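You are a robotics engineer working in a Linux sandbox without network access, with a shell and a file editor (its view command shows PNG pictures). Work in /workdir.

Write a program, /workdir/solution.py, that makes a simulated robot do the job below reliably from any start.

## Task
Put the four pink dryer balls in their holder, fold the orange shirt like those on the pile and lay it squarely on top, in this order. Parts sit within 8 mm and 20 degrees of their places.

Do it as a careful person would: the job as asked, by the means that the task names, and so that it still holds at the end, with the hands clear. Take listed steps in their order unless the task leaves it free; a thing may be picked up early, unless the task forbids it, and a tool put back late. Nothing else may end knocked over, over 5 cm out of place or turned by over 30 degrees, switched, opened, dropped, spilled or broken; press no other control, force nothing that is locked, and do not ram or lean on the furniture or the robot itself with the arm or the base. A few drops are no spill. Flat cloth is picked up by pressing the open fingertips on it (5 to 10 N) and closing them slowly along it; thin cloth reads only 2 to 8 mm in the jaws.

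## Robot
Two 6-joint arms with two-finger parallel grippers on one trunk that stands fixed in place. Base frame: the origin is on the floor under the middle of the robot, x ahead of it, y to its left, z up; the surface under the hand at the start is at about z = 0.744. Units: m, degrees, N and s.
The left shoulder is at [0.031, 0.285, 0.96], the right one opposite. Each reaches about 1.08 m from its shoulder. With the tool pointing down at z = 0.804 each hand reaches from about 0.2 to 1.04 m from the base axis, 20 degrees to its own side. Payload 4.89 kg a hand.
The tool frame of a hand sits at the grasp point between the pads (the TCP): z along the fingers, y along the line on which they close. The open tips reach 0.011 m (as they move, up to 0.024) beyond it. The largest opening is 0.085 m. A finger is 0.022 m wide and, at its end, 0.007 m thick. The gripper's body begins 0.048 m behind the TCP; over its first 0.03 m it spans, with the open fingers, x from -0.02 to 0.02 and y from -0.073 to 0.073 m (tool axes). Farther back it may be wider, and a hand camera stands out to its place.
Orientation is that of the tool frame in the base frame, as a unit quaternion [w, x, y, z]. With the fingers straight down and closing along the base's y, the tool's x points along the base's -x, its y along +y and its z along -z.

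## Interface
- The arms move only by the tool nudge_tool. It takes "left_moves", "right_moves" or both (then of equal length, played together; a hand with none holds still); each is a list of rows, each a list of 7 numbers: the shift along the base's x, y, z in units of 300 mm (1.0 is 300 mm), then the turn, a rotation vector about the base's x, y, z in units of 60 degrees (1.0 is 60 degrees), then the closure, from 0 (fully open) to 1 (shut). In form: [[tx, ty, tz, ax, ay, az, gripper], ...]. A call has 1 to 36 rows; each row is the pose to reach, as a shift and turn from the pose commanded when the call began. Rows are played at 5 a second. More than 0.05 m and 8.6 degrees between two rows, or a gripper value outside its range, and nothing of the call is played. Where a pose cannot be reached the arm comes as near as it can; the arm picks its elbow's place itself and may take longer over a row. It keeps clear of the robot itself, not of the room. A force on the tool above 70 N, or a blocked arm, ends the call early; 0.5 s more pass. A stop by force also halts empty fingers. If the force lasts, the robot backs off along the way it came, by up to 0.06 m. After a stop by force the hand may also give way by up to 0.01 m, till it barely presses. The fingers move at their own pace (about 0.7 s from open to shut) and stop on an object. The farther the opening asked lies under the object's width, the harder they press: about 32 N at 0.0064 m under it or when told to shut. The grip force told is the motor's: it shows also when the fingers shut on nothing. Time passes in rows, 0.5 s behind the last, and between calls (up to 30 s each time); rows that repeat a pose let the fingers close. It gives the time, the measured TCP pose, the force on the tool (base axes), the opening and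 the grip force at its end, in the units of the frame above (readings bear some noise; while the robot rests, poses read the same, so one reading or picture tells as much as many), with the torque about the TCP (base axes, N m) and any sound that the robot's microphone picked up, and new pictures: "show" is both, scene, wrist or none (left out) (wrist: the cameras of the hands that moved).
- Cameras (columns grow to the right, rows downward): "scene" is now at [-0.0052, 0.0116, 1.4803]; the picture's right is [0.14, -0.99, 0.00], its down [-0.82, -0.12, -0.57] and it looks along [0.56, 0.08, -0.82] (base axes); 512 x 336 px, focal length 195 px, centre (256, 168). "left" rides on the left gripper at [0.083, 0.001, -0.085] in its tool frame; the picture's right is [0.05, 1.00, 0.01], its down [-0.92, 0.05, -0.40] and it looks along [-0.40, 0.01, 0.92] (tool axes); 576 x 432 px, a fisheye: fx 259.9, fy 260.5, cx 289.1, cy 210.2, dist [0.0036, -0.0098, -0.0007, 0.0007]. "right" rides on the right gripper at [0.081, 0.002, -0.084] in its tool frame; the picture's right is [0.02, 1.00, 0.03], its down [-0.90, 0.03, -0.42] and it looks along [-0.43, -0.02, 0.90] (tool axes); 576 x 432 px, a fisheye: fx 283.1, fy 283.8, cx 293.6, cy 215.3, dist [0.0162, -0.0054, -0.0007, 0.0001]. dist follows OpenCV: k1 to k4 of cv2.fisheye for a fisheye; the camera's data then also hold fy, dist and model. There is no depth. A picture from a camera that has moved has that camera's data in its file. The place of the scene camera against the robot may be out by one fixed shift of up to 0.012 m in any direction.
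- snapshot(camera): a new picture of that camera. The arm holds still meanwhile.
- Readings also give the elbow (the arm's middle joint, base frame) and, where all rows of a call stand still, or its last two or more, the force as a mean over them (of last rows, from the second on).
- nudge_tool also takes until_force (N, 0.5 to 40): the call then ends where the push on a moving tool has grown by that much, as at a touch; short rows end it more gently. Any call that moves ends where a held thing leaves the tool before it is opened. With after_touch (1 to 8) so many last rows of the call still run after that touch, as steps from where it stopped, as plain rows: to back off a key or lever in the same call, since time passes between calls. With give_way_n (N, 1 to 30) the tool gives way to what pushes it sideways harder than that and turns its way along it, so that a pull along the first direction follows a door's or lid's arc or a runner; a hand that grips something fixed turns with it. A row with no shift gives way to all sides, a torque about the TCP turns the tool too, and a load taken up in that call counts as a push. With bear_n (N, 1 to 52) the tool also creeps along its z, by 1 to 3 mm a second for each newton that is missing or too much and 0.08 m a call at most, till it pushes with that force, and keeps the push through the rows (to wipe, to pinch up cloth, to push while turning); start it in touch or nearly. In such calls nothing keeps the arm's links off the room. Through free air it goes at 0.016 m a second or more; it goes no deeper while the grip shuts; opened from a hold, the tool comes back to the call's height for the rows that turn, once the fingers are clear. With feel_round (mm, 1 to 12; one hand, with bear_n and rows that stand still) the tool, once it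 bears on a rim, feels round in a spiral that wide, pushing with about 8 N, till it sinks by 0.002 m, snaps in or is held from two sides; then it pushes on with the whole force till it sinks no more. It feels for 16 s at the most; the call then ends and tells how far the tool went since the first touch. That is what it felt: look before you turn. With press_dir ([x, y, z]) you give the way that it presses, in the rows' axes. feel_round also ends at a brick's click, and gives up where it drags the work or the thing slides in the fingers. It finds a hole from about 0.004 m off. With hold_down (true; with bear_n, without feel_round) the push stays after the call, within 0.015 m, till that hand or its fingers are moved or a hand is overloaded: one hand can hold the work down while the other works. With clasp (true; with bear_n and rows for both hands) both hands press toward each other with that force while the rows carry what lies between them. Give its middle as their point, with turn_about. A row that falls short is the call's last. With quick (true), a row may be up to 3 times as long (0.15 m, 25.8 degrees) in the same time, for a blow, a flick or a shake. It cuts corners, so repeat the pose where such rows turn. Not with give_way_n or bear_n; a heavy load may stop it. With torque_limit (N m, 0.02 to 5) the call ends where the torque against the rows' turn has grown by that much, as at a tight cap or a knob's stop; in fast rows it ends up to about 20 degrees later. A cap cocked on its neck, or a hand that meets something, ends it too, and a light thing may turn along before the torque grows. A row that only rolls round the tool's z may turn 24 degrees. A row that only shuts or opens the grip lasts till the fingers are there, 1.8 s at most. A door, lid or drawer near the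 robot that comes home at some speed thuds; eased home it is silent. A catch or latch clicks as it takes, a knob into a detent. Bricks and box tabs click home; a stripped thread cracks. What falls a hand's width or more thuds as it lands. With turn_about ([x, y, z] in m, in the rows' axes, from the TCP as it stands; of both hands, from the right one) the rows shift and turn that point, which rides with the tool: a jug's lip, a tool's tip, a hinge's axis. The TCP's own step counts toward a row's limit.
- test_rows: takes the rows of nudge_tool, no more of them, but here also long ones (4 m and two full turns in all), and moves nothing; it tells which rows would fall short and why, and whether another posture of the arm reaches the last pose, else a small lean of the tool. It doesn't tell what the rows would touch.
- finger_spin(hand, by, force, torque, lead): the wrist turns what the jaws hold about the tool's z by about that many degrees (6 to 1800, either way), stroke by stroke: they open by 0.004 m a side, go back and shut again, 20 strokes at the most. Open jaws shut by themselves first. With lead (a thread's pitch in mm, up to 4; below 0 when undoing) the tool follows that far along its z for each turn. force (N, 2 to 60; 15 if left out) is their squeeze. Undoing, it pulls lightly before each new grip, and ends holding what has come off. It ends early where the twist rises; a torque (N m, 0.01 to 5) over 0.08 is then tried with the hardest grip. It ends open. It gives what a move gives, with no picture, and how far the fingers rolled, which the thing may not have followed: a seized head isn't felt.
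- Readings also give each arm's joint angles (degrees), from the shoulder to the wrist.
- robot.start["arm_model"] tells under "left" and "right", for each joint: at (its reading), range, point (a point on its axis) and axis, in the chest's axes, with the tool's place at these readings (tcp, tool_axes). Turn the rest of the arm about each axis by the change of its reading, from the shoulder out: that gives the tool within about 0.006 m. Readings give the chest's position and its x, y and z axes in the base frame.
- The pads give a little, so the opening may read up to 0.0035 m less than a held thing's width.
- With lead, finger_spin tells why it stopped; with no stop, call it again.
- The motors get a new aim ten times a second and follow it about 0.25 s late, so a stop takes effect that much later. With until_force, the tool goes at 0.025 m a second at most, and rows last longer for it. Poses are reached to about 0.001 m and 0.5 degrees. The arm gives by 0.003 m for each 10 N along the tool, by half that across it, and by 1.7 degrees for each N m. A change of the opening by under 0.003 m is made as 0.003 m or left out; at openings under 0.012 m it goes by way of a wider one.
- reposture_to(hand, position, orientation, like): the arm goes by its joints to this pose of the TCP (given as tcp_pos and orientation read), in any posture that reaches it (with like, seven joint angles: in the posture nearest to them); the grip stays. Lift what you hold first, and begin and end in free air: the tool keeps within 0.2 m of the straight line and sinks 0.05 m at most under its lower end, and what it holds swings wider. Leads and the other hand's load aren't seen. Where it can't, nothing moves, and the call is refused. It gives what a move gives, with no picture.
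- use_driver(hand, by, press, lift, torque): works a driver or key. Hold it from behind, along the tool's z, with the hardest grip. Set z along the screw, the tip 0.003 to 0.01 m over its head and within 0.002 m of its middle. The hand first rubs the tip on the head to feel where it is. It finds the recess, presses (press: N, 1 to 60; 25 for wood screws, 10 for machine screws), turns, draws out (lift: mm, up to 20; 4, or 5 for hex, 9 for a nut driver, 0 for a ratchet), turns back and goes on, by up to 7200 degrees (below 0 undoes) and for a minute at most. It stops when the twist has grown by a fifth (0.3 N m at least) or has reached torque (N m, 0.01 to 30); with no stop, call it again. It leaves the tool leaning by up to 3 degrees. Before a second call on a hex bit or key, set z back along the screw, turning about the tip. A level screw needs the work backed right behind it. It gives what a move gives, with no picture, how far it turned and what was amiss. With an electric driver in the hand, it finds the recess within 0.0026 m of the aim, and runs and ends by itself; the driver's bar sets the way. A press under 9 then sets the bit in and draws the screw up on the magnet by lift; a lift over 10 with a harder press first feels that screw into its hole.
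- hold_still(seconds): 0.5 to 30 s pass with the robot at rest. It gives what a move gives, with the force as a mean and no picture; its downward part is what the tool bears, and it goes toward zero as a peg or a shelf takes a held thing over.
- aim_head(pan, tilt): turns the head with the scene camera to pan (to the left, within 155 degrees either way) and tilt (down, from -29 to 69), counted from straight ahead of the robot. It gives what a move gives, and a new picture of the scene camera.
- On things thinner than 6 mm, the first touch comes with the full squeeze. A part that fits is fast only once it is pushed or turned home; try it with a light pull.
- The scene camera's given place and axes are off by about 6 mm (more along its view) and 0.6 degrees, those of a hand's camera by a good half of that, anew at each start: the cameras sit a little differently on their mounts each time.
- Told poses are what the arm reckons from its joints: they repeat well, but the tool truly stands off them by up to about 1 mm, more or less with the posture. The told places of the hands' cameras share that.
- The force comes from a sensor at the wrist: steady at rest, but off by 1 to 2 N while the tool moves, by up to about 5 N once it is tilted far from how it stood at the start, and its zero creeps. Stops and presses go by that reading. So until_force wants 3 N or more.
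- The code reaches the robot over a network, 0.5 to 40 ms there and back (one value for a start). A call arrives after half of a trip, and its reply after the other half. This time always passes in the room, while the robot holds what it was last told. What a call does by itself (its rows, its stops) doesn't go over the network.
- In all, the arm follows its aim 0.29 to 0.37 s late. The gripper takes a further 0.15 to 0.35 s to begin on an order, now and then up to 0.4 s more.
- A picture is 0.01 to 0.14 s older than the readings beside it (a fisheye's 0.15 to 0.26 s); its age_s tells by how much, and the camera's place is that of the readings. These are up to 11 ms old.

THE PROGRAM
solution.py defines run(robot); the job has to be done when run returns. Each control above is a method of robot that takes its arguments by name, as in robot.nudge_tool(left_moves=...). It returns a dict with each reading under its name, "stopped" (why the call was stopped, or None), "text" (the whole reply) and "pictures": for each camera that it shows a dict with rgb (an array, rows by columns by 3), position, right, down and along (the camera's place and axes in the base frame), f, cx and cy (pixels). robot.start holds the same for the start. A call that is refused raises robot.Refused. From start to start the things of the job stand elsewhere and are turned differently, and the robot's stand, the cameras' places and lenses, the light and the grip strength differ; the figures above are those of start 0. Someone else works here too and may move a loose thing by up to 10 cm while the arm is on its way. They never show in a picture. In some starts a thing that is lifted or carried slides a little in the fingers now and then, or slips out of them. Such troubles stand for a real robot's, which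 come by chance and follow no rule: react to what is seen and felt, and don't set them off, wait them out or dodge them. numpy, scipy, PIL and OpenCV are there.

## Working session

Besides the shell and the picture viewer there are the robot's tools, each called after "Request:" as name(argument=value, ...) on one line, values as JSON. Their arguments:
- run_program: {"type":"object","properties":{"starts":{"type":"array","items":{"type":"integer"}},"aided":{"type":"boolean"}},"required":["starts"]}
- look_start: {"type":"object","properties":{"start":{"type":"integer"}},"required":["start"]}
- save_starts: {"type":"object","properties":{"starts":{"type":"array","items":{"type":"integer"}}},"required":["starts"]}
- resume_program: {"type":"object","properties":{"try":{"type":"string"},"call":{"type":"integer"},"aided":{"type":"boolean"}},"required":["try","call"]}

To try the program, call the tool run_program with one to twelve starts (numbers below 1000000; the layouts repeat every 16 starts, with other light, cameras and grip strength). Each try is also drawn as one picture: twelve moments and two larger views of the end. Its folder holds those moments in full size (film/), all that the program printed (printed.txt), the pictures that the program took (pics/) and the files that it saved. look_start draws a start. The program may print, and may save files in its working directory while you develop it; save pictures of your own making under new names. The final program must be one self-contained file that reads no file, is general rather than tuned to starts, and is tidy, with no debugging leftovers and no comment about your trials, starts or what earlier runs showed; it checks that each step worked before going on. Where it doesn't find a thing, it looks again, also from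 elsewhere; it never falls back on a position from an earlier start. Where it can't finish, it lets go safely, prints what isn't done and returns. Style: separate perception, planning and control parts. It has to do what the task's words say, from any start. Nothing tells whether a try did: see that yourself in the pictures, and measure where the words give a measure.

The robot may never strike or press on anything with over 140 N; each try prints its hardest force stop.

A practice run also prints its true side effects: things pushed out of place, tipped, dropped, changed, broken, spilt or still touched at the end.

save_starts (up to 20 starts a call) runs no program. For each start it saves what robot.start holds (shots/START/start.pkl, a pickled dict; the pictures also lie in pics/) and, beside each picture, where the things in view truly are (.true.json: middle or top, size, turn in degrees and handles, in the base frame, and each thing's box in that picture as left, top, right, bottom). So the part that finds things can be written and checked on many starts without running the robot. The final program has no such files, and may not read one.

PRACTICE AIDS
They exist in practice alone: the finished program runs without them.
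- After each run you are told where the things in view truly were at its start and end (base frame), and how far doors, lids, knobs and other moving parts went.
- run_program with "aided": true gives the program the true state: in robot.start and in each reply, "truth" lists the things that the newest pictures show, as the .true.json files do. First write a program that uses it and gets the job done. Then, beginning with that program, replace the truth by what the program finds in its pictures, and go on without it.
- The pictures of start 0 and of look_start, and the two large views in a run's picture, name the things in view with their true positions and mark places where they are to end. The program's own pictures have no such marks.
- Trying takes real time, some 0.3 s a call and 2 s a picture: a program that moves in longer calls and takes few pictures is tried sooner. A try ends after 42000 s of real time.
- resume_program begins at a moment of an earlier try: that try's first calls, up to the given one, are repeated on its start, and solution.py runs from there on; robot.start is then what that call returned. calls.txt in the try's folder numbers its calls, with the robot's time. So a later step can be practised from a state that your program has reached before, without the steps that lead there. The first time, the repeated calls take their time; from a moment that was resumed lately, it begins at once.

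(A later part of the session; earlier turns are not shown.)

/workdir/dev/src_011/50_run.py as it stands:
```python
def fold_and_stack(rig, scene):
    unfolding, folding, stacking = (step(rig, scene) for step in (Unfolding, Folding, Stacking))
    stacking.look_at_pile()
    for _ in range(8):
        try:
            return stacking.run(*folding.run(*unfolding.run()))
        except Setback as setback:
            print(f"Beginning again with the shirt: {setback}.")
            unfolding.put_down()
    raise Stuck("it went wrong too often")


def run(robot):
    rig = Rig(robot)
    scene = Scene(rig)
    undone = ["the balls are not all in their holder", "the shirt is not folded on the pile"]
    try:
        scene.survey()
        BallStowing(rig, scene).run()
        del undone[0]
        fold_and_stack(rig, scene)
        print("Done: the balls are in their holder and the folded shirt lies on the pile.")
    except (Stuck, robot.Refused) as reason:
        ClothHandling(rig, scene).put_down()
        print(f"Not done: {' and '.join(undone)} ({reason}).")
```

```bash
cd /workdir/dev; cat src/45_shirt.py src/50_run.py
```

```text
class ClothHandling:
    """Pinching, carrying, releasing and looking at the shirt on the table."""

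    def __init__(self, rig, scene):
        self.rig, self.scene = rig, scene
        self.yaws = {}

    def move(self, *legs):
        if not self.rig.move(*legs):
            raise Setback("an arm was held up")

    def travel(self, poses, *then):
        """Take some hands to poses while an idle one waits on its own side."""
        idle = {hand: self.aside(hand) for hand in HANDS if not self.holds(hand)}
        if not self.rig.travel({**idle, **poses}, self.scene.clear_z, *then):
            raise Setback("an arm was held up")

    def aside(self, hand):
        return Pose(np.array([0.42, 0.58 * SIDE[hand], self.scene.z + 0.3]), tool_axes(0), FULL_GAP)

    def holds(self, hand):
        return self.rig.aim[hand].gap == 0 and self.rig.gap(hand) > 0.0012

    def check_hold(self, *hands):
        if not all(self.holds(hand) for hand in hands):
            raise Setback("the shirt is not in the fingers")

    def view(self, centre, height, slant=0.22):
        """Look down on a place with the nearer hand."""
        hand = nearer_hand(centre)
        yaw = self.scene.table.yaw / 2 if height > 0.38 else None
        self.travel({hand: viewpoint(hand, at(centre, self.scene.z), height, yaw, slant, 9)._replace(gap=FULL_GAP)},
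                    pause(2))
        return self.rig.look(hand)

    def outline(self, view, centre, level):
        shape = Silhouette(view, self.scene.table, centre, self.scene.z + level)
        if shape.area < 0.002:
            raise Setback("the shirt is not where it was expected")
        self.scene.heap = shape.places.mean(0)
        return shape

    def silhouette(self, centre, height=0.46, level=0.004):
        return self.outline(self.view(centre, height), centre, level)

    def packet(self, near, level=0.0):
        """The folded shirt's silhouette and rectangle, where it lies about as the box `near`."""
        shape = self.outline(self.view(near.centre, level + 0.29, 0.05), near.centre, level + 0.014)
        return shape, shape.rectangle(near.yaw)

    def look_at_pile(self):
        scene = self.scene
        for height in (0.33, 0.45, 0.3, 0.36, 0.27):
            pile = find_top_shirt(self.view(scene.pile.centre, height, 0.05), scene.table, scene.pile.centre)
            if pile is not None:
                shift, scene.pile = distance(pile.centre, scene.pile.centre), pile
                if shift < 0.03:
                    return pile
        raise Stuck("the top shirt of the pile is not to be seen")

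    def pinch(self, spots, gap=0.04):
        """Press the open fingertips on the cloth at (place, yaw) and shut them along it."""
        z = self.scene.z
        rots = {hand: level_jaws(hand, at(place, z), nearest_yaw(hand, place, yaw), gap).rot
                for hand, (place, yaw) in spots.items()}

        def poses(hands, height, opening):
            return {hand: tips_pose(at(spots[hand][0], z + height), rots[hand], opening) for hand in hands}

        self.yaws.update({hand: yaw_of(rot[:, 1]) - 90 for hand, rot in rots.items()})
        self.travel(poses(spots, 0.04, gap), Leg(poses(spots, 0.0005, gap), 0.07), pause(1),
                    Leg(poses(spots, 0.001, 0.0), rows=3))
        empty = [hand for hand in spots if not self.holds(hand)]
        if empty:
            self.move(Leg(poses(empty, 0.025, 0.0), SLOW), Leg({hand: Pose(gap=gap + 0.02) for hand in empty}),
                      Leg(poses(empty, -0.0005, gap + 0.02), 0.05), pause(1), Leg(poses(empty, 0.0, 0.0), rows=6))
        self.check_hold(*spots)

    def scoop(self, grips, frame, rots, gaps, depth):
        """Work one fingertip of each hand under an edge, up to its grip, while the jaws close in steps."""
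        def poses(short, height, gap):
            return {hand: lower_tip_pose(grip.tip(frame, self.scene.z + height, short), rots[hand], gap)
                    for hand, grip in grips.items()}

        shorts = np.linspace(depth + 0.008, 0, len(gaps))
        self.travel(poses(shorts[0], 0.04, gaps[0]), Leg(poses(shorts[0], 0.0, gaps[0]), 0.07))
        for short, gap in zip(shorts[1:], gaps[1:]):
            self.move(Leg({hand: Pose(gap=gap) for hand in grips}), Leg(poses(short, 0.0, gap), 0.05))
        self.move(Leg({hand: Pose(gap=0.0) for hand in grips}))
        self.check_hold(*grips)

    def held(self, hand, place, height, swing=0.0):
        """The pose that brings what a hand pinches over a place, turned by `swing`."""
        return leaned(hand, at(place, self.scene.z + height), tool_axes(self.yaws[hand] + swing))

    def release(self, hands, gap=0.04, rows=1):
        aim = self.rig.aim
        opened = {hand: Pose(aim[hand].pos + (tip_reach(0) - tip_reach(gap)) * aim[hand].rot[:, 2], gap=gap)
                  for hand in hands}
        self.move(Leg(opened, rows=rows), pause(1),
                  Leg({hand: Pose(aim[hand].pos - 0.04 * aim[hand].rot[:, 2] + 0.02 * UP) for hand in hands}))

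    def put_down(self):
        """Let go of whatever the hands hold, low over a free part of the table."""
        rig, scene = self.rig, self.scene
        for hand in sorted(HANDS, key=self.holds):
            here = rig.aim[hand].pos
            if self.holds(hand) and not self.holds(OTHER[hand]) and here[2] > scene.z + 0.08:
                spot = scene.free_spot([hand], here[:2])
                low = Pose(at(spot, scene.z + 0.08), tool_axes(outward_yaw(hand, spot)))
                rig.travel({hand: low, OTHER[hand]: self.aside(OTHER[hand])}, min(here[2], scene.z + 0.5))
            rig.move(Leg({hand: Pose(gap=max(rig.aim[hand].gap, 0.03))}), pause(1),
                     Leg({hand: Pose(at(rig.aim[hand].pos, max(rig.aim[hand].pos[2], scene.z + 0.2)))}, SLOW))


class Unfolding(ClothHandling):
    """Turns the shirt, however it lies, into one that lies flat on its front with its sleeves spread."""

    CUFF_TO_CUFF = 0.76
    hold_bearing, began_at_hem = 0.0, False

    def run(self):
        """Returns the silhouette and the axes of the flat shirt."""
        goal = plan_fold_frame(self.scene.table, self.scene.room)
        shape = self._find_shirt()
        hem = find_hem(shape, goal.yaw)
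        self.began_at_hem = not self.began_at_hem and hem is not None and hem_lies_free(shape, hem)
        if not self.began_at_hem:
            self._take_body(shape)
            shape, hem = self._lay_by_cuffs(0.6)
        for _ in range(3):
            shape, frame = self._spread_sleeves(*self._lay_by_hem(shape, hem, goal))
            if not shows_front(self.view(frame.to_base([0, -0.14]), 0.19, 0.05), self.scene.table, frame):
                return shape, frame
            self.pinch({"left": find_cuff(shape, frame, SIDE["right"])}, 0.06)
            shape, hem = self._lay_by_cuffs(0.8)
        raise Setback("the shirt does not come to lie on its front")

    def _find_shirt(self):
        scene = self.scene
        for lookout in range(len(scene.LOOKOUTS) + 2):
            shape = Silhouette(self.view(scene.heap, 0.42), scene.table, scene.heap, scene.z + 0.004)
            if shape.area > 0.012:
                shift, scene.heap = distance(scene.heap, shape.places.mean(0)), shape.places.mean(0)
                if shift < 0.08:
                    return shape
            else:
                sightings = (find_heap(view, Grid((0.65, 0.0), 1.0, 0.004), scene.z) for view in scene.overview(lookout))
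                scene.heap = next((place for place in sightings if place is not None), scene.heap)
        raise Stuck("the orange shirt is not to be seen on the table")

    def _take_body(self, shape):
        """Get the shirt's body into the left hand, by another part of it each time."""
        scene = self.scene
        if reach_cost("left", scene.heap) > 0.1:
            self._take_body_with("right", shape)
            self._hang(Trail(0.0, "right", plan_fold_frame(scene.table, scene.room).origin, None), 0.6)
            self.put_down()
            shape = self._find_shirt()
        self._take_body_with("left", shape)

    def _take_body_with(self, hand, shape):
        self.hold_bearing += 137.5
        spot = find_body_hold(shape, self.scene.room, self.hold_bearing)
        heights = (0.028, 0.018, 0.009) if spot is None else (0.028,) if shape.area < 0.06 else ()
        if any(self._grab_heap(hand, height) for height in heights):
            return
        if spot is None:
            raise Setback("the shirt was not caught")
        self.pinch({hand: (spot, outward_yaw(hand, spot))})

    def _grab_heap(self, hand, height):
        """Take hold of the top of the crumpled shirt, after a last look from close by."""
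        scene = self.scene
        for _ in range(4):
            spot, ground = scene.heap, scene.ground(scene.heap, 0.04)
            low = level_jaws(hand, at(spot, ground + height), outward_yaw(hand, spot), 0.05)
            self.travel({hand: Pose(low.pos - 0.13 * low.rot[:, 2], low.rot, FULL_GAP)}, pause(2))
            self.outline(self.rig.look(hand), spot, ground - scene.z + 0.03)
            if distance(spot, scene.heap) < 0.035:
                break
        self.move(Leg({hand: low._replace(pos=low.pos + 0.06 * UP)}), Leg({hand: low}, SLOW),
                  Leg({hand: Pose(gap=0.0)}))
        return self.holds(hand)

    def _take_cuffs(self, first_height):
        """Get one cuff into each hand: the lowest point of a hanging shirt is a cuff."""
        scene = self.scene
        trail = plan_trail(scene.table, scene.room, "left")
        self.rig.face(at(trail.start, scene.z + 0.2))
        for height in (first_height, 0.8, 0.8):
            self._hang(trail, height)
            length = hanging_length(self.rig.look("scene"), at(trail.start, scene.z + height))
            if length > 0.62:
                return self._take_lowest_point(trail, self.CUFF_TO_CUFF, "right")
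            self._take_lowest_point(trail, length, "left")
        raise Setback("no cuff came to hang lowest")

    def _hang(self, trail, height):
        """Lift the shirt over the start of the trail, straight up at first where other things are near."""
        holder, here = trail.holder, self.rig.aim[trail.holder].pos[:2]
        self.yaws[holder] = outward_yaw(holder, trail.start)
        first = here if self.scene.room(here) < 0.06 else (here + trail.start) / 2
        self.move(Leg({holder: self.held(holder, first, 0.38), OTHER[holder]: self.aside(OTHER[holder])}, BRISK),
                  Leg({holder: self.held(holder, trail.start, height - 0.08)}, BRISK),
                  Leg({holder: self.held(holder, trail.start, height)}), pause(2))
        self.scene.heap = trail.start
        self.check_hold(holder)

    def _take_lowest_point(self, trail, length, taker):
        """Trail the hanging shirt's tip out on the table and pinch it with `taker`."""
        scene, holder = self.scene, trail.holder
        if taker == holder:
            low = self.held(holder, trail.end, 0.07)
        else:
            low = self.held(holder, 0.85 * trail.end + 0.15 * trail.start, length - 0.24)
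        self.move(Leg({holder: self.held(holder, trail.start, max(length, 0.2) + 0.02)}, BRISK),
                  Leg({holder: low}, 0.35, eased=True))
        self.check_hold(holder)
        if taker == holder:
            self.release([holder], 0.07)
        spot = 0.8 * trail.start + 0.2 * trail.end
        watch = viewpoint(taker, at(spot if taker == holder else trail.start, scene.z), 0.27, scene.table.yaw)
        self.move(Leg({taker: watch._replace(gap=FULL_GAP)}, BRISK), pause(1))
        shape = self.outline(self.rig.look(taker), spot, 0.006)
        self.pinch({taker: shape.far_end(trail.end + 0.6 * unit(trail.end - trail.start))}, 0.06)

    def _pair(self, frame):
        """A function that gives both hands' poses for what they hold, at (u, v) and its mirror."""
        swing = wrap(frame.yaw + 90 - yaw_of(self.rig.tips("left") - self.rig.tips("right")))
        return lambda u, v, height: {hand: self.held(hand, frame.to_base([SIDE[hand] * u, v]), height, swing)
                                     for hand in HANDS}

    def _lay_by_cuffs(self, first_height):
        """Stretch the shirt between its cuffs and draw it onto the table, so that its hem lies free."""
        rig, scene = self.rig, self.scene
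        self._take_cuffs(first_height)
        frame = plan_cuff_frame(scene.table, scene.room)
        both = self._pair(frame)
        raised = {hand: Pose(at(pose.pos, max(pose.pos[2], scene.z + 0.2))) for hand, pose in rig.aim.items()}
        self.move(Leg(raised, 0.3), Leg(both(0.31, 0.2, 0.31), 0.3))
        rig.move(Leg(both(0.39, 0.2, 0.31), 0.025), until_force=3)
        self.check_hold(*HANDS)
        half = distance(rig.tips("left"), rig.tips("right")) / 2 - 0.008
        self.move(Leg(both(half, 0.3, 0.26)), pause(2), Leg(both(half, 0.07, 0.04)), Leg(both(half, 0, 0.012), 0.15))
        self.release(HANDS)
        shape = self.silhouette(frame.to_base([0, 0.1]), 0.4)
        hem = find_hem(shape, frame.yaw)
        if hem is None or not hem_lies_free(shape, hem):
            raise Setback("the hem does not lie free")
        return shape, hem

    def _lay_by_hem(self, shape, hem, goal):
        """Hang the shirt from the corners of its hem and draw it out on the table, collar first."""
        corners = {hand: find_hem_corner(shape, hem, SIDE[hand], 0.012) for hand in HANDS}
        self.pinch({hand: (corners[hand], hem.yaw) for hand in HANDS}, 0.03)
        half = distance(*corners.values()) / 2 - 0.005
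        here, there = self._pair(Frame(hem.origin, hem.yaw)), self._pair(goal)
        self.move(Leg(here(half, 0.17, 0.1)), Leg(here(half, 0.14, 0.42), 0.3), Leg(there(half, -0.1, 0.52)),
                  Leg(there(half, -0.33, 0.49)), pause(2))
        self.check_hold(*HANDS)
        self.move(*[Leg(there(half, v, height)) for v, height in ((-0.33, 0.44), (-0.28, 0.375), (-0.14, 0.32), (0.12, 0.045))],
                  Leg(there(half, 0.175, 0.012), 0.15), Leg(there(half, 0.185, 0.002), SLOW))
        self.release(HANDS, 0.03, 3)
        return self._flat_shirt(goal.to_base([0, -0.04]), goal.yaw)

    def _flat_shirt(self, centre, yaw):
        shape = self.silhouette(centre)
        frame = find_body(shape, yaw)
        if frame is None:
            raise Setback("the shirt does not lie flat")
        return shape, frame

    def _spread_sleeves(self, shape, frame):
        for _ in range(3):
            hands = [hand for hand in HANDS if not sleeve_spread(shape, frame, SIDE[hand])]
            if not hands:
                break
            cuffs = {hand: find_cuff(shape, frame, SIDE[hand]) for hand in hands}
            if any(distance(frame.to_local(place), (0, 0.1)) < 0.285 for place, _ in cuffs.values()):
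                break
            self.pinch(cuffs)
            paths = {hand: spreading_path(frame, SIDE[hand], cuffs[hand][0], self.scene.table) for hand in hands}
            self.move(*[Leg({hand: self.held(hand, *step) for hand, step in zip(hands, steps)}, 0.18)
                        for steps in zip(*paths.values())])
            self.release(hands, 0.04, 3)
            shape, frame = self._flat_shirt(frame.to_base([0, -0.02]), frame.yaw)
        if min(np.abs(list(shape.span(frame, -0.11, 0.04).values()))) < 0.28:
            raise Setback("the sleeves do not lie spread")
        return shape, frame


class Folding(ClothHandling):
    """Folds the flat shirt: both sides with their sleeves onto its back, then the collar to the hem."""

    SLEEVE_PINCH = 0.04
    SHOULDER_DEPTH = 0.02
    BULGE = 0.008
    HEM_TUCK = 0.055

    def run(self, shape, frame):
        """Returns the rectangle of the folded shirt, its yaw toward its collar."""
        half = self.scene.pile.size.mean() / 2 - self.BULGE
        ends = [find_sleeve_end(shape, frame, SIDE[hand]) for hand in HANDS]
        top, bottom = frame.scale * NECK_POINT[1], frame.scale * HEM_CORNER[1]
        frame = Frame(frame.origin, frame.yaw)
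        for end in ends:
            self._fold_side(frame, end, half)
        shape = self.silhouette(frame.origin, 0.36, 0.01)
        for _ in range(2):
            wide = [hand for hand, u in shape.span(frame, 0.15, 0.25).items() if abs(u) > half + 0.014]
            if not wide:
                break
            for hand in wide:
                self._fold_hem_corner(frame, shape.span(frame, bottom - 0.035, bottom - 0.015)[hand], bottom - 0.025)
            shape = self.silhouette(frame.origin, 0.36, 0.01)
        self._fold_in_half(shape, frame, top, bottom)
        return self.packet(Box(frame.to_base([0, bottom - half]), None, frame.yaw))

    def _fold_side(self, frame, sleeve_end, half):
        """Take the end of a sleeve to its mirror image, so that the side follows, and then toward the hem."""
        path = side_fold_path(frame, sleeve_end, half, self.SLEEVE_PINCH)
        hand = nearer_hand(sleeve_end, *(step[0] for step in path))
        self.pinch({hand: (sleeve_end, frame.yaw)}, self.SLEEVE_PINCH)
        self.move(*[Leg({hand: self.held(hand, *step)}, 0.2) for step in path[:5]], pause(1),
                  *[Leg({hand: self.held(hand, *step)}, 0.2) for step in path[5:]])
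        self.check_hold(hand)
        self.release([hand], 0.035)

    def _fold_hem_corner(self, frame, edge, v):
        """Turn in a corner of the hem that has not followed its side."""
        side = np.sign(edge)
        corner = frame.to_base([edge - side * 0.01, v])
        hand = nearer_hand(corner)
        self.pinch({hand: (corner, frame.yaw)}, 0.03)
        self.move(*[Leg({hand: self.held(hand, frame.to_base([side * u, v]), height)}, SLOW)
                    for u, height in ((0.09, 0.02), (self.HEM_TUCK + 0.015, 0.024), (self.HEM_TUCK, 0.01))])
        self.release([hand], 0.02)

    def _fold_in_half(self, shape, frame, top, bottom):
        """Take both shoulders from the sides and turn them over onto the hem."""
        scene, aim = self.scene, self.rig.aim
        start, end = top + 0.04, bottom - 0.038
        edges = shape.span(frame, start - 0.01, start + 0.01)
        plans = {hand: plan_half_fold(hand, frame, edges[hand] - SIDE[hand] * self.SHOULDER_DEPTH, start, end,
                                      scene.z, scene.ground) for hand in HANDS}
        self.scoop({hand: plans[hand].grip for hand in HANDS}, frame, {hand: plans[hand].rot for hand in HANDS},
                   (0.045, 0.028, 0.014), self.SHOULDER_DEPTH)
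        self.move(*[Leg(dict(zip(HANDS, poses)), 0.2) for poses in zip(*(plans[hand].path for hand in HANDS))])
        self.move(Leg({hand: Pose(gap=0.025) for hand in HANDS}),
                  Leg({hand: Pose(aim[hand].pos - 0.05 * aim[hand].rot[:, 2]) for hand in HANDS}, SLOW))


class Stacking(ClothHandling):
    """Lays the folded shirt on the pile. It hangs from its open end on the way, which keeps it folded."""

    SIDE_DEPTH, COLLAR_DEPTH, COLLAR_YIELD = 0.03, 0.04, 0.016
    BEARABLE_STRAIN = 0.008

    def run(self, shape, packet):
        scene = self.scene
        pile, level = self.look_at_pile(), scene.z + PILE_HEIGHT
        grips = self._side_grips(shape, packet)
        carry = plan_carry(grips, packet, scene.z, pile, level, scene.ground)
        if carry.strain < self.BEARABLE_STRAIN:
            self._carry(carry, grips, self.SIDE_DEPTH, packet, pile, level)
        else:
            hand = nearer_hand(pile.centre)
            packet = self._hand_over(grips, packet, hand)
            grips = {hand: collar_grip(hand, packet, self.COLLAR_DEPTH, pile)}
            target = pile._replace(centre=pile.centre + self.COLLAR_YIELD * heading(pile.yaw))
            self._carry(plan_carry(grips, packet, scene.z, target, level, scene.ground),
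                        grips, self.COLLAR_DEPTH, packet, target, level)
        return self._square_up(pile, level)

    def _side_grips(self, shape, packet):
        frame, v = Frame(packet.centre, packet.yaw), packet.size[0] / 2 - 0.038
        edges = shape.span(frame, v - 0.01, v + 0.01)
        return {hand: side_grip(hand, (edges[hand] - SIDE[hand] * self.SIDE_DEPTH, v), frame,
                                self.scene.z, self.scene.ground) for hand in HANDS}

    def _hand_over(self, grips, packet, hand):
        """Lay the packet where the one hand that reaches the pile can take it."""
        scene = self.scene
        for box in islice(stopovers(scene.table, scene.room, scene.ground, packet, scene.pile, hand), 12):
            carry = plan_carry(grips, packet, scene.z, box, scene.z, scene.ground)
            if carry.strain < self.BEARABLE_STRAIN:
                self._carry(carry, grips, self.SIDE_DEPTH, packet, box, scene.z)
                return self.packet(box)[1]
        raise Stuck("the arms find no way to the pile")

    def _carry(self, carry, grips, depth, packet, target, level):
        scene = self.scene
        frame = Frame(packet.centre, packet.yaw)
        rots = {hand: grip_pose(hand, grip, frame, scene.z, 0.024, scene.ground, 48).rot for hand, grip in grips.items()}
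        self.scoop(grips, frame, rots, (0.08, 0.06, 0.042, 0.024), depth)
        self.move(*[Leg(poses, SLOW) for poses in carry.rising])
        self.check_hold(*grips)
        self.move(*[Leg(poses) for poses in carry.crossing], pause(1))
        self.check_hold(*grips)
        self.move(*[Leg(poses, 0.08) for poses in carry.laying])

        def opened(short, rise):
            rots = {hand: pose.rot for hand, pose in carry.laying[-1].items()}
            return {hand: lower_tip_pose(grip.tip(Frame(target.centre, target.yaw), level + rise, short), rots[hand], 0.036)
                    for hand, grip in grips.items()}

        self.move(Leg(opened(0.014, 0.007), 0.03), pause(1), Leg(opened(depth + 0.02, 0.016), 0.06),
                  Leg(opened(depth + 0.025, 0.08), 0.15))

    def _square_up(self, pile, level):
        """Pat the shirt's edges with the open fingers till it lies true on the pile."""
        hand = nearer_hand(pile.centre)
        shape, packet = self.packet(pile, PILE_HEIGHT)
        for _ in range(4):
            push = plan_squaring(packet, pile)
            if push is None:
                break
            start, end, yaw = push
            rot = level_jaws(hand, at(start, level), nearest_yaw(hand, start, yaw), FULL_GAP).rot
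            poses = [{hand: tips_pose(at(place, level + height), rot, FULL_GAP)}
                     for place, height in ((start, 0.07), (start, 0.002), (end, 0.002), (start, 0.004), (start, 0.07))]
            self.travel(poses[0], Leg(poses[1], SLOW), Leg(poses[2], 0.04), pause(1), Leg(poses[3], SLOW), Leg(poses[4]))
            shape, packet = self.packet(pile, PILE_HEIGHT)
        return shape, packet


def fold_and_stack(rig, scene):
    """Fold the shirt and lay it on the pile, beginning again till it lies there neatly."""
    unfolding, folding, stacking = (step(rig, scene) for step in (Unfolding, Folding, Stacking))
    stacking.look_at_pile()
    while True:
        try:
            shape, packet = folding.run(*unfolding.run())
            flaw = fold_flaw(shape, packet, scene.pile)
            if flaw is None or rig.time > PATIENCE:
                flaw = stack_flaw(*stacking.run(shape, packet), scene.pile)
        except Setback as setback:
            flaw = str(setback)
        if flaw is None:
            return
        if rig.time > PATIENCE:
            raise Stuck(flaw)
        print(f"Beginning again with the shirt: {flaw}.")
        unfolding.put_down()


def run(robot):
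    rig = Rig(robot)
    scene = Scene(rig)
    undone = ["the balls are not all in their holder", "the shirt is not folded on the pile"]
    try:
        scene.survey()
        BallStowing(rig, scene).run()
        del undone[0]
        fold_and_stack(rig, scene)
        undone = ["a ball has left the holder"]
        BallStowing(rig, scene).run()
        print("Done: the balls are in their holder and the folded shirt lies on the pile.")
    except (Stuck, robot.Refused) as reason:
        ClothHandling(rig, scene).put_down()
        print(f"Not done: {' and '.join(undone)} ({reason}).")
```

```bash
cd /workdir/dev; for f in c6.py c8.py util.py lay.py ed.py mock.py t7.py t10.py debug.py exp/pre.py exp/full.py exp/b12.py ev.sh; do echo "#### $f"; cat $f; done; ls exp; nproc
```

```text
#### c6.py
from c3 import *
import cv2
def spheres(hand,pose):
    arm, base = posture(hand, pose.pos, pose.rot), ARM_BASE[hand]
    forearm_end = arm.wrist - WRIST_OFFSET * arm.inner
    chord = unit(forearm_end - base)
    out = np.clip((arm.stretch ** 2 + UPPER_ARM ** 2 - FOREARM ** 2) / (2 * abs(arm.stretch)), 0, UPPER_ARM)
    rising = out * chord + np.sqrt(UPPER_ARM ** 2 - out ** 2) * unit(UP - chord[2] * chord)
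    shoulder = base + SHOULDER_OFFSET * arm.inner
    palm, camera, heel = pose.pos + np.array([(0, 0, -0.085), (0.07, 0, -0.1), (0,0,-.262)]) @ pose.rot.T
    parts=[('base',[base-.16*UP,base],.065),('sh',[shoulder+.06*rising],.083),('up',[shoulder,shoulder+rising],.05),('el',[shoulder+.91*rising],.112),('el2',[base+rising],.075),('fore',[base+rising,forearm_end,arm.wrist],.048),
           ('w',[arm.wrist,arm.knuckle],.045),('w3',[heel,palm],.042),('palm',[palm],.06),('cam',[camera],.036),('tip',[pose.pos],.03)]
    return [(n,along(c,.02),r) for n,c,r in parts]
def best(A,B): return min((cdist(p,q).min()-r-s,a,b) for a,p,r in A for b,q,s in B)
G=collections.defaultdict(list); ims=[np.full((400,560,3),255,np.uint8) for _ in range(2)]
for k,do,ds,C,h,P in sorted(R,key=lambda x:x[0]!='free'):
    A,B=(spheres(g,Pose(*P[g])) for g in(h,OTHER[h]))
    if not k.startswith('robot'): c,a,b=best(A,B); G[k,'X'+'-'.join(sorted((a,b)))].append(c)
    if k.startswith(('robot','free')):
        c,a,b=best(A[:4],A[6:]); G[k,a+'-'+b].append(c)
        if c>.03:
            d,q=min(((q[0]-r,tuple(q)) for n,p,r in A[5:] for q in p if abs(q[1])<.4),default=(9,0))
            if d<.3:
                col=(0,180,0) if k=='free' else (255,0,0)
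                cv2.circle(ims[0],(int(280-q[1]*650),int(390-d*1200)),2,col,-1); cv2.circle(ims[1],(int(20+d*1200),int(390-(q[2]-.7)*450)),2,col,-1)
for k in('other','other_bad','robot','robot_bad','free'):
    print(k,' '.join(f"{p}:{len(v)}:{(min(v) if k=='free' else max(v))*1000:.0f}" +(f"/{np.median(v)*1000:.0f}" if k[:3]=='rob' else '') for (kk,p),v in sorted(G.items()) if kk==k and (k!='free' or min(v)<.02)))
grid(ims,2)
#### c8.py
from c3 import *
import cv2
def spheres(hand,pose):
    arm, base = posture(hand, pose.pos, pose.rot), ARM_BASE[hand]
    forearm_end = arm.wrist - WRIST_OFFSET * arm.inner
    chord = unit(forearm_end - base)
    out = np.clip((arm.stretch ** 2 + UPPER_ARM ** 2 - FOREARM ** 2) / (2 * abs(arm.stretch)), 0, UPPER_ARM)
    rising = out * chord + np.sqrt(UPPER_ARM ** 2 - out ** 2) * unit(UP - chord[2] * chord)
    shoulder = base + SHOULDER_OFFSET * arm.inner
    palm, camera, heel = pose.pos + np.array([(0, 0, -0.085), (0.07, 0, -0.1), (0,0,-.262)]) @ pose.rot.T
    parts=[('base',[base-.16*UP,base],.065),('sh',[shoulder+.06*rising],.083),('up',[shoulder,shoulder+rising],.05),('el',[shoulder+.91*rising],.112),('el2',[base+rising],.075),('fore',[base+rising,forearm_end,arm.wrist],.048),
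           ('w',[arm.wrist,arm.knuckle],.045),('w3',[heel,palm],.042),('palm',[palm],.06),('cam',[camera],.036),('tip',[pose.pos],.03)]
    return [(n,along(c,.02),r) for n,c,r in parts]
def best(A,B): return min((cdist(p,q).min()-r-s,a,b) for a,p,r in A for b,q,s in B)
X=[];Y=[]
for k,do,ds,C,h,P in R:
    if not k.startswith(('robot','free')): continue
    A=spheres(h,Pose(*P[h]))
    if k!='free' and best(A[:4],A[6:])[0]<.012: continue
    S=np.vstack([np.c_[p*[1,SIDE[h],1],np.full(len(p),r)] for n,p,r in A[2:]]); X.append(np.resize(S,(90,4))); Y.append(k!='free')
X=np.array(X,np.float32);Y=np.array(Y); print(X.shape,Y.sum())
def clr(b): # capsule: x, y half length, z0, z1, r
    return (np.sqrt((X[...,0]-b[0])**2+np.maximum(np.abs(X[...,1])-b[1],0)**2+(X[...,2]-np.clip(X[...,2],b[2],b[3]))**2)-X[...,3]).min(1)-b[4]
B=np.array([[0,0,.5,.8,.16],[0,.15,.8,.9,.08],[-.05,0,1.0,1.3,.05],[-.03,0,1.42,1.5,.09]]); C=np.array([clr(b) for b in B])
def loss(C): c=C.min(0); return 8*np.minimum(np.maximum(c[Y],0),.1).sum()+np.maximum(-c[~Y],0).sum()
rng=np.random.default_rng(0); L=loss(C)
for it in range(5000):
    i=rng.integers(4); b=B[i]+rng.normal(0,rng.choice([.004,.02]),5)*(rng.random(5)<.6); b[1]=abs(b[1]); C2=C.copy(); C2[i]=clr(b); l=loss(C2)
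    if l<L: L,C=l,C2; B[i]=b
print(B.round(3),L,np.percentile(C.min(0)[Y],[50,90,97,100]).round(3),np.percentile(C.min(0)[~Y],[0,1,3,10]).round(3),np.bincount(C.argmin(0)[Y]))
#### util.py
import json,numpy as np,pickle
from PIL import Image
def load(path):
    path=path.replace('.png','')
    d=json.load(open(path+'.json')); d['rgb']=np.array(Image.open(path+'.png').convert('RGB')); return d
def truth(s):
    T={}
    for c in ['scene','left','right']:
        for t in json.load(open(f'/workdir/shots/{s}/pics/000_{c}.true.json'))['things']: T[(t['name'],tuple(t['centre']))]=t
    return list(T.values())
def start(s): return pickle.load(open(f'/workdir/shots/{s}/start.pkl','rb'))
def grid(ims,cols,out='/workdir/pics/m.png'):
    h=max(i.shape[0] for i in ims);w=max(i.shape[1] for i in ims)
    M=np.zeros(((len(ims)+cols-1)//cols*h,cols*w,3),np.uint8)
    for k,i in enumerate(ims):
        if i.ndim==2: i=np.dstack([i]*3)
        M[k//cols*h:k//cols*h+i.shape[0],k%cols*w:k%cols*w+i.shape[1]]=i
    Image.fromarray(M).save(out)
import glob
def pk(run,pat='*'):
    return sorted(glob.glob(f'/workdir/runs/{run}/v{pat}.pkl'))
def pv(f): return pickle.load(open(f,'rb'))
def label(im,t):
    import cv2
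    im=np.ascontiguousarray(im).copy(); cv2.putText(im,t,(3,14),0,.45,(0,0,0),3); cv2.putText(im,t,(3,14),0,.45,(255,255,0),1); return im
def up(im): return np.ascontiguousarray(np.swapaxes(im,0,1)[::-1,::-1])
def scene(run):
    import lib
    sc=lib.Scene(None); d=pickle.load(open(f'/workdir/runs/{run}/scene.pkl','rb')); sc.__dict__.update(d)
    sc.table=lib.Table(d['table']['corner'],d['table']['yaw'],d['table']['z']); sc.holder=lib.Box(*d['holder']); sc.pile=lib.Box(*d['pile']); return sc
def shirt(d):
    r=[t for t in d['truth'] or [] if 'orange' in t['name']]; return r[0] if r else None
def inframe(v,F,z,u0,u1,v0,v1,cell,lines=0.05):
    "picture in the shirt's axes: hem up, +u left"
    import cv2
    U,V=np.meshgrid(np.arange(u1,u0,-cell),np.arange(v1,v0,-cell)); P=F._replace(scale=1).to_base(np.dstack([U,V]))
    im=cv2.remap(v.rgb,v.project(np.dstack([P,np.full(U.shape,z)])).astype(np.float32),None,cv2.INTER_CUBIC)
    im=np.clip(im*(225/max(np.percentile(im[...,0],60),40)),0,255).astype(np.uint8)
    px=lambda p:np.round((np.array([u1,v1])-p)/cell).astype(int)
    if lines:
        for a in np.arange(-.5,.5,lines):
            for b in np.arange(-.5,.5,lines): cv2.circle(im,tuple(px(np.array([a,b])).tolist()),2 if abs(a)<1e-6 or abs(b)<1e-6 else 1,(0,0,255),-1)
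    return im,px
def views(r): return [f for f in pk(r) if 'scene' not in f and pv(f)['who'].startswith('view<')]
#### lay.py
import glob,os; from util import *; from lib import *
def layouts():
    L={}
    for r in sorted(glob.glob('/workdir/runs/00[567]_*')):
        if os.path.exists(r+'/scene.pkl'): L[int(r.split('start')[1])]=scene(r.split('/')[-1])
    for s,sc in L.items():
        t=max([t for t in truth(s) if 'folded' in t['name']],key=lambda t:t['centre'][2]); c=np.array(t['corners'])[:,:2]
        n=[yaw_of((c[i]+c[(i+1)%4])/2-c.mean(0)) for i in range(4)]
        P=sorted([np.array(t['centre']) for t in truth(s) if 'folded' in t['name']],key=lambda p:-p[2]); known=yaw_of(P[1]-P[0])-82
        sc.pile=Box(c.mean(0),np.array([.172,.172]),min(n,key=lambda a:abs(wrap(a-known))))
    return dict(sorted(L.items()))
if __name__=='__main__':
  for s,sc in layouts().items():
    P=Frame(sc.pile.centre,sc.pile.yaw)
    print(s,sc.pile.centre.round(2),'yaw',round(P.yaw),'tab',round(sc.table.yaw),*[f"{h[0]} out={outward_yaw(h,P.origin):.0f} abc="+str([round(distance(ARM_BASE[h][:2],P.to_base([SIDE[h]*.065,v])),3) for v in(-.06,0,.05)]) for h in HANDS],'holder',P.to_local(sc.holder.centre).round(2))
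  for z in(0.075,0.15,0.25):
    print(z,[(l,max([round(r,3) for r in np.arange(.8,1.2,.005) if reaches('left',*tips_pose(at(ARM_BASE['left'][:2]+r*heading(-60),.74+z),tool_axes(outward_yaw('left',ARM_BASE['left'][:2]+r*heading(-60)),l),0)[:2],0.006)]).item()) for l in(20,30,40,50,60,70)])
#### ed.py
def rep(f,a,b,n=1):
    f='/workdir/dev/'+f; s=open(f).read(); assert s.count(a)>=1,(f,a); assert n==0 or s.count(a)==n,(f,a,s.count(a)); open(f,'w').write(s.replace(a,b))
def between(f,a,b,new):
    f='/workdir/dev/'+f; s=open(f).read(); i=s.index(a); j=s.index(b,i+1) if b else len(s); open(f,'w').write(s[:i]+new+s[j:])
#### mock.py
"kinematic dry run with replayed pictures"
import numpy as np, pickle
from scipy.spatial.transform import Rotation as R
import lib
class Mock:
    class Refused(Exception): pass
    def __init__(s,poses,pics):
        s.p={h:list(poses[h]) for h in poses}; s.pics=pics; s.t=0; s.start=s.read()
    def read(s):
        d={'t':s.t,'stopped':None,'text':'','pictures':{}}
        for h,(p,r,g) in s.p.items():
            q=R.from_matrix(r).as_quat(); d[h+'_tcp_pos']=list(p); d[h+'_orientation']=[q[3],*q[:3]]; d[h+'_finger_gap']=max(g,0.004); d[h+'_wrist_force']=[0,0,0]
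        return d
    def nudge_tool(s,**k):
        for h in s.p:
            if h+'_moves' in k:
                p,r,g=s.p[h]; bad=None; low=9
                for row in k[h+'_moves']:
                    s.p[h]=[p+0.3*np.array(row[:3]),R.from_rotvec(60*np.array(row[3:6]),degrees=True).as_matrix()@r,(1-row[6])*.085]
                    a=lib.posture(h,*s.p[h][:2]); low=min(low,a.wrist[2])
                    if not lib.reaches(h,*s.p[h][:2],0.003): bad=np.round(a[:4],2)
                if bad is not None or low<0.84: print('   BAD',h,bad,round(low,3),s.p[h][0].round(3))
                n=len(k[h+'_moves'])
        s.t+=n*.2+.5; return s.read()
    def snapshot(s,camera): return {'pictures':{camera:s.pics(camera,s.p)}}
    def aim_head(s,**k): d=s.read(); d['pictures']={'scene':s.pics('scene',s.p)}; return d
    def test_rows(s,**k): return {'text':''}
#### t7.py
import sys,time; from util import *; import lib; from lib import *; from mock import Mock; from lay import layouts
sc=layouts()[8]
P=lambda r,c:pv(pk(r,f'{c:03d}*')[0])['pic']
A='007_start8'; pile=('008_start8',19)
seq=[pile,(A,94),(A,101),(A,109),(A,109),(A,109),(A,109),(A,121),(A,127),(A,133),('009_start8',2),pile,('009_start8',2),('009_start8',24)]
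def pics(cam,p):
    fr=sys._getframe(2); who=[]
    while fr and len(who)<5: who.append(fr.f_code.co_name); fr=fr.f_back
    r,c=seq.pop(0); print(round(m.t),cam,'<'.join(who),r,c); return P(r,c)
m=Mock({h:(np.array([.45,.5*SIDE[h],1.1]),tool_axes(0),.085) for h in HANDS},pics); rig=Rig(m); sc.rig=rig
t0=time.time(); lib.fold_flaw=lib.stack_flaw=lambda *a:print(fold_flaw(*a)); print(fold_and_stack(rig,sc),m.t,time.time()-t0)
U=Unfolding(rig,sc); B='011_start8'; seq=[(B,80),(B,78),(B,83),(B,87),(B,90),(B,93),(B,100)]; sc.heap=scene('007_start8').heap
sh=Silhouette(View(P(B,77)),sc.table,sc.heap,sc.z); sc.heap=sh.places.mean(0); print(sh.area)
U._take_body(sh); U._lay_by_cuffs(.6); U.put_down()
#### t10.py
import time,cv2,sys; from lay import *; import lib
for s,sc in layouts().items():
    if s not in (4,14): continue
    T=sc.table; G=plan_fold_frame(T,sc.room)
    pk_=Box(G.to_base([0,.107]),np.array([.176,.176]),G.yaw); F=Frame(pk_.centre,G.yaw)
    gr={h:side_grip(h,(SIDE[h]*.054,.05),F,sc.z,sc.ground) for h in HANDS}
    c=plan_carry(gr,pk_,sc.z,sc.pile,sc.z+.072,sc.ground)
    print(s,len(c.crossing),[(i,round(clash(*(np.vstack(arm_links(*it)) for it in st.items())),3),*[round(strain(*it,sc.ground),3) for it in st.items()]) for i,st in enumerate(c.rising+c.crossing+c.laying) if max(clash(*(np.vstack(arm_links(*it)) for it in st.items())),*[strain(*it,sc.ground) for it in st.items()])>0.002])
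    for st in c.laying: print({h:(np.round(posture(h,*p[:2])[:4],3),(posture(h,*p[:2]).wrist[2]-sc.z).round(3)) for h,p in st.items()}, gr)
#### debug.py
# ---- development logging (not part of the final program)
import time as _time, pickle as _pickle, sys as _sys
_T0=_time.time()
class _Spy:
    def __init__(s,r):
        s._r=r; s.n=0; s.start=r.start; s.Refused=r.Refused; s.truth=r.start.get('truth'); s.t=r.start.get('t',0); s.log=[]; s.shirt=None; s.cpu=_time.process_time()
    def __getattr__(s,name):
        f=getattr(s._r,name)
        def g(**kw):
            cpu=_time.process_time()-s.cpu
            if _time.time()>_DEADLINE: raise SystemExit('development deadline')
            r=f(**kw); s.n+=1
            fr=_sys._getframe(1); who=[]
            while fr and len(who)<3:
                if fr.f_code.co_name not in('_play','move','<genexpr>','<listcomp>','look','travel','_go','g'): who.append(fr.f_code.co_name)
                fr=fr.f_back
            who='<'.join(who)
            if 't' in r:
                hs=[h for h in HANDS if h+'_moves' in kw]
                print(f"[{s.n}] {who} rows={len(kw[hs[0]+'_moves']) if hs else name}{'q' if kw.get('quick') else ''} dt={r['t']-s.t:.1f} t={r['t']:.1f} real={_time.time()-_T0:.0f}"+(f" cpu={cpu:.1f}" if cpu>.15 else ''),
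                      *[f"{h[0]}:{np.round(r[h+'_tcp_pos'],3).tolist()} F{r[h+'_wrist_force']} g{r[h+'_finger_gap']*1000:.1f}".replace(', ',',') for h in hs], 'STOP '+str(r['stopped']) if r['stopped'] else '',flush=True)
                extra=[l for l in r['text'].split('\n') if not l.startswith(('t:','left_','right_','chest','head pan','left joints','right joints'))]
                if extra: print('     TEXT',' | '.join(extra)[:400])
                s.t=r['t']
            if r.get('truth'):
                s.truth=r['truth']
                for t in s.truth:
                    if 'orange' in t['name']: s.shirt=t
            for c,p in (r.get('pictures') or {}).items():
                _pickle.dump({'pic':p,'truth':r.get('truth'),'who':who},open(f'v{s.n:03d}_{c}.pkl','wb'))
            s.cpu=_time.process_time()
            return r
        return g
def _shirt(robot,tag=''):
    robot.snapshot(camera='scene'); t=robot.shirt
    if t: print('   SHIRT',tag,robot.n,{k:t.get(k) for k in('centre','top_z','own_corners','neck','lies_open')},flush=True)
    return t
import builtins as _b
_LOG=open('log.txt','w')
def print(*a,**k):
    _b.print(*a,file=_LOG,flush=True)
#### exp/pre.py
import os
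START=int(os.getcwd().split('start')[-1].split('_')[0]) if 'start' in os.getcwd() else -1
def _save(sc): _pickle.dump({k:(v.__dict__ if k=='table' else tuple(v) if isinstance(v,Box) else v) for k,v in sc.__dict__.items() if k!='rig'},open('scene.pkl','wb'))
def _restore(rig,run):
    sc=Scene(rig); d=_pickle.load(open(f'/workdir/runs/{run}/scene.pkl','rb')); sc.__dict__.update(d)
    sc.table=Table(d['table']['corner'],d['table']['yaw'],d['table']['z']); sc.holder=Box(*d['holder']); sc.pile=Box(*d['pile']); return sc
def _begin(robot):
    robot=_Spy(robot); rig=Rig(robot); sc=Scene(rig)
    sc.survey(); BallStowing(rig,sc).run(); _save(sc); print('BALLS DONE',robot.n); return robot,rig,sc
def _mirror(P):
    P=np.array(P,float); return np.vstack([P,P[::-1]*[-1,1]])
#### exp/full.py
def _fmt(x):
    if isinstance(x,Silhouette): return f'<area {x.area:.3f}>'
    if isinstance(x,dict): return '{'+' '.join(f'{k}:{_fmt(v)}' for k,v in x.items())+'}'
    if isinstance(x,(tuple,list,np.ndarray)): return '('+','.join(_fmt(v) for v in x)+')'
    return f'{x:.3f}' if isinstance(x,float) else str(x)
def _trace(owner,name):
    f=owner[name] if isinstance(owner,dict) else getattr(owner,name)
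    def g(*a,**k):
        r=f(*a,**k); print('   >',name,_fmt(r)); return r
    if isinstance(owner,dict): owner[name]=g
    else: setattr(owner,name,g)
for _n in ('find_body','find_sleeve_end','plan_squaring','hanging_length','plan_fold_frame','plan_cuff_frame','find_top_shirt','side_grip','collar_grip'): _trace(globals(),_n)
for _n in ('span','rectangle'): _trace(Silhouette,_n)
def _logged(name):
    f=globals()[name]
    def g(shape,packet,pile):
        print('   FLAW',name,f(shape,packet,pile),'size',_fmt(packet.size),'pile',_fmt(pile.size),'out',_fmt(float(np.percentile(box_distance(packet,shape.outline),99))),'off',_fmt(Frame(pile.centre,pile.yaw).to_local(packet.centre)),'skew',_fmt(float(wrap(packet.yaw-pile.yaw))))
        return f(shape,packet,pile) if _STRICT else None
    globals()[name]=g
_STRICT=True
_logged('fold_flaw'); _logged('stack_flaw')
_plain_run,_plain_fold=run,fold_and_stack
def fold_and_stack(rig,scene):
    _save(scene); print('BALLS DONE',rig.robot.n)
    try: return _plain_fold(rig,scene)
    finally: _save(scene)
def run(robot):
    import traceback
    try: _plain_run(_Spy(robot))
    except Exception: print(traceback.format_exc())
#### exp/b12.py
_STRICT=False
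if START in (21,27,31):
    def find_sleeve_end(shape, frame, side):
        local = frame.to_local(shape.places) * [side, 1]
        across = local[np.abs(local[:, 0] - 0.245) < 0.003, 1]
        return frame.to_base([side * 0.245, max(across.mean(), across.max() - 0.025)])
if START in (23,26):
    _flips=[True,True]
    def shows_front(*a): return _flips.pop() if _flips else False
#### ev.sh
#!/bin/bash
# ev.sh batch : compact list of events
cd /workdir/runs; for d in $1_start*; do echo "== ${d#*start} $(grep -E '^\[' $d/log.txt | tail -1 | grep -oE ' t=[0-9]+|real=[0-9]+' | tr '\n' ' ')"; grep -E "Beginning|FLAW|Not done|Trace|Error|out of reach|STOP" $d/log.txt | grep -v "as much as was asked\|row 1 (row 1\|touch_down\|STOP force\|STOP until" | sed 's/ *TEXT//; s/, approached as far as the arm can//; s/Beginning again with the shirt/AGAIN/; s/ *FLAW / /' | awk '{k=$0; sub(/^ (fold|stack)_flaw/,"",k); if(k!=p) print; p=k}' | cut -c1-150; done
b12.py
balls.py
cl.py
col.py
e3.py
e4.py
e5.py
e6.py
e7.py
e8.py
full.py
pre.py
2
```

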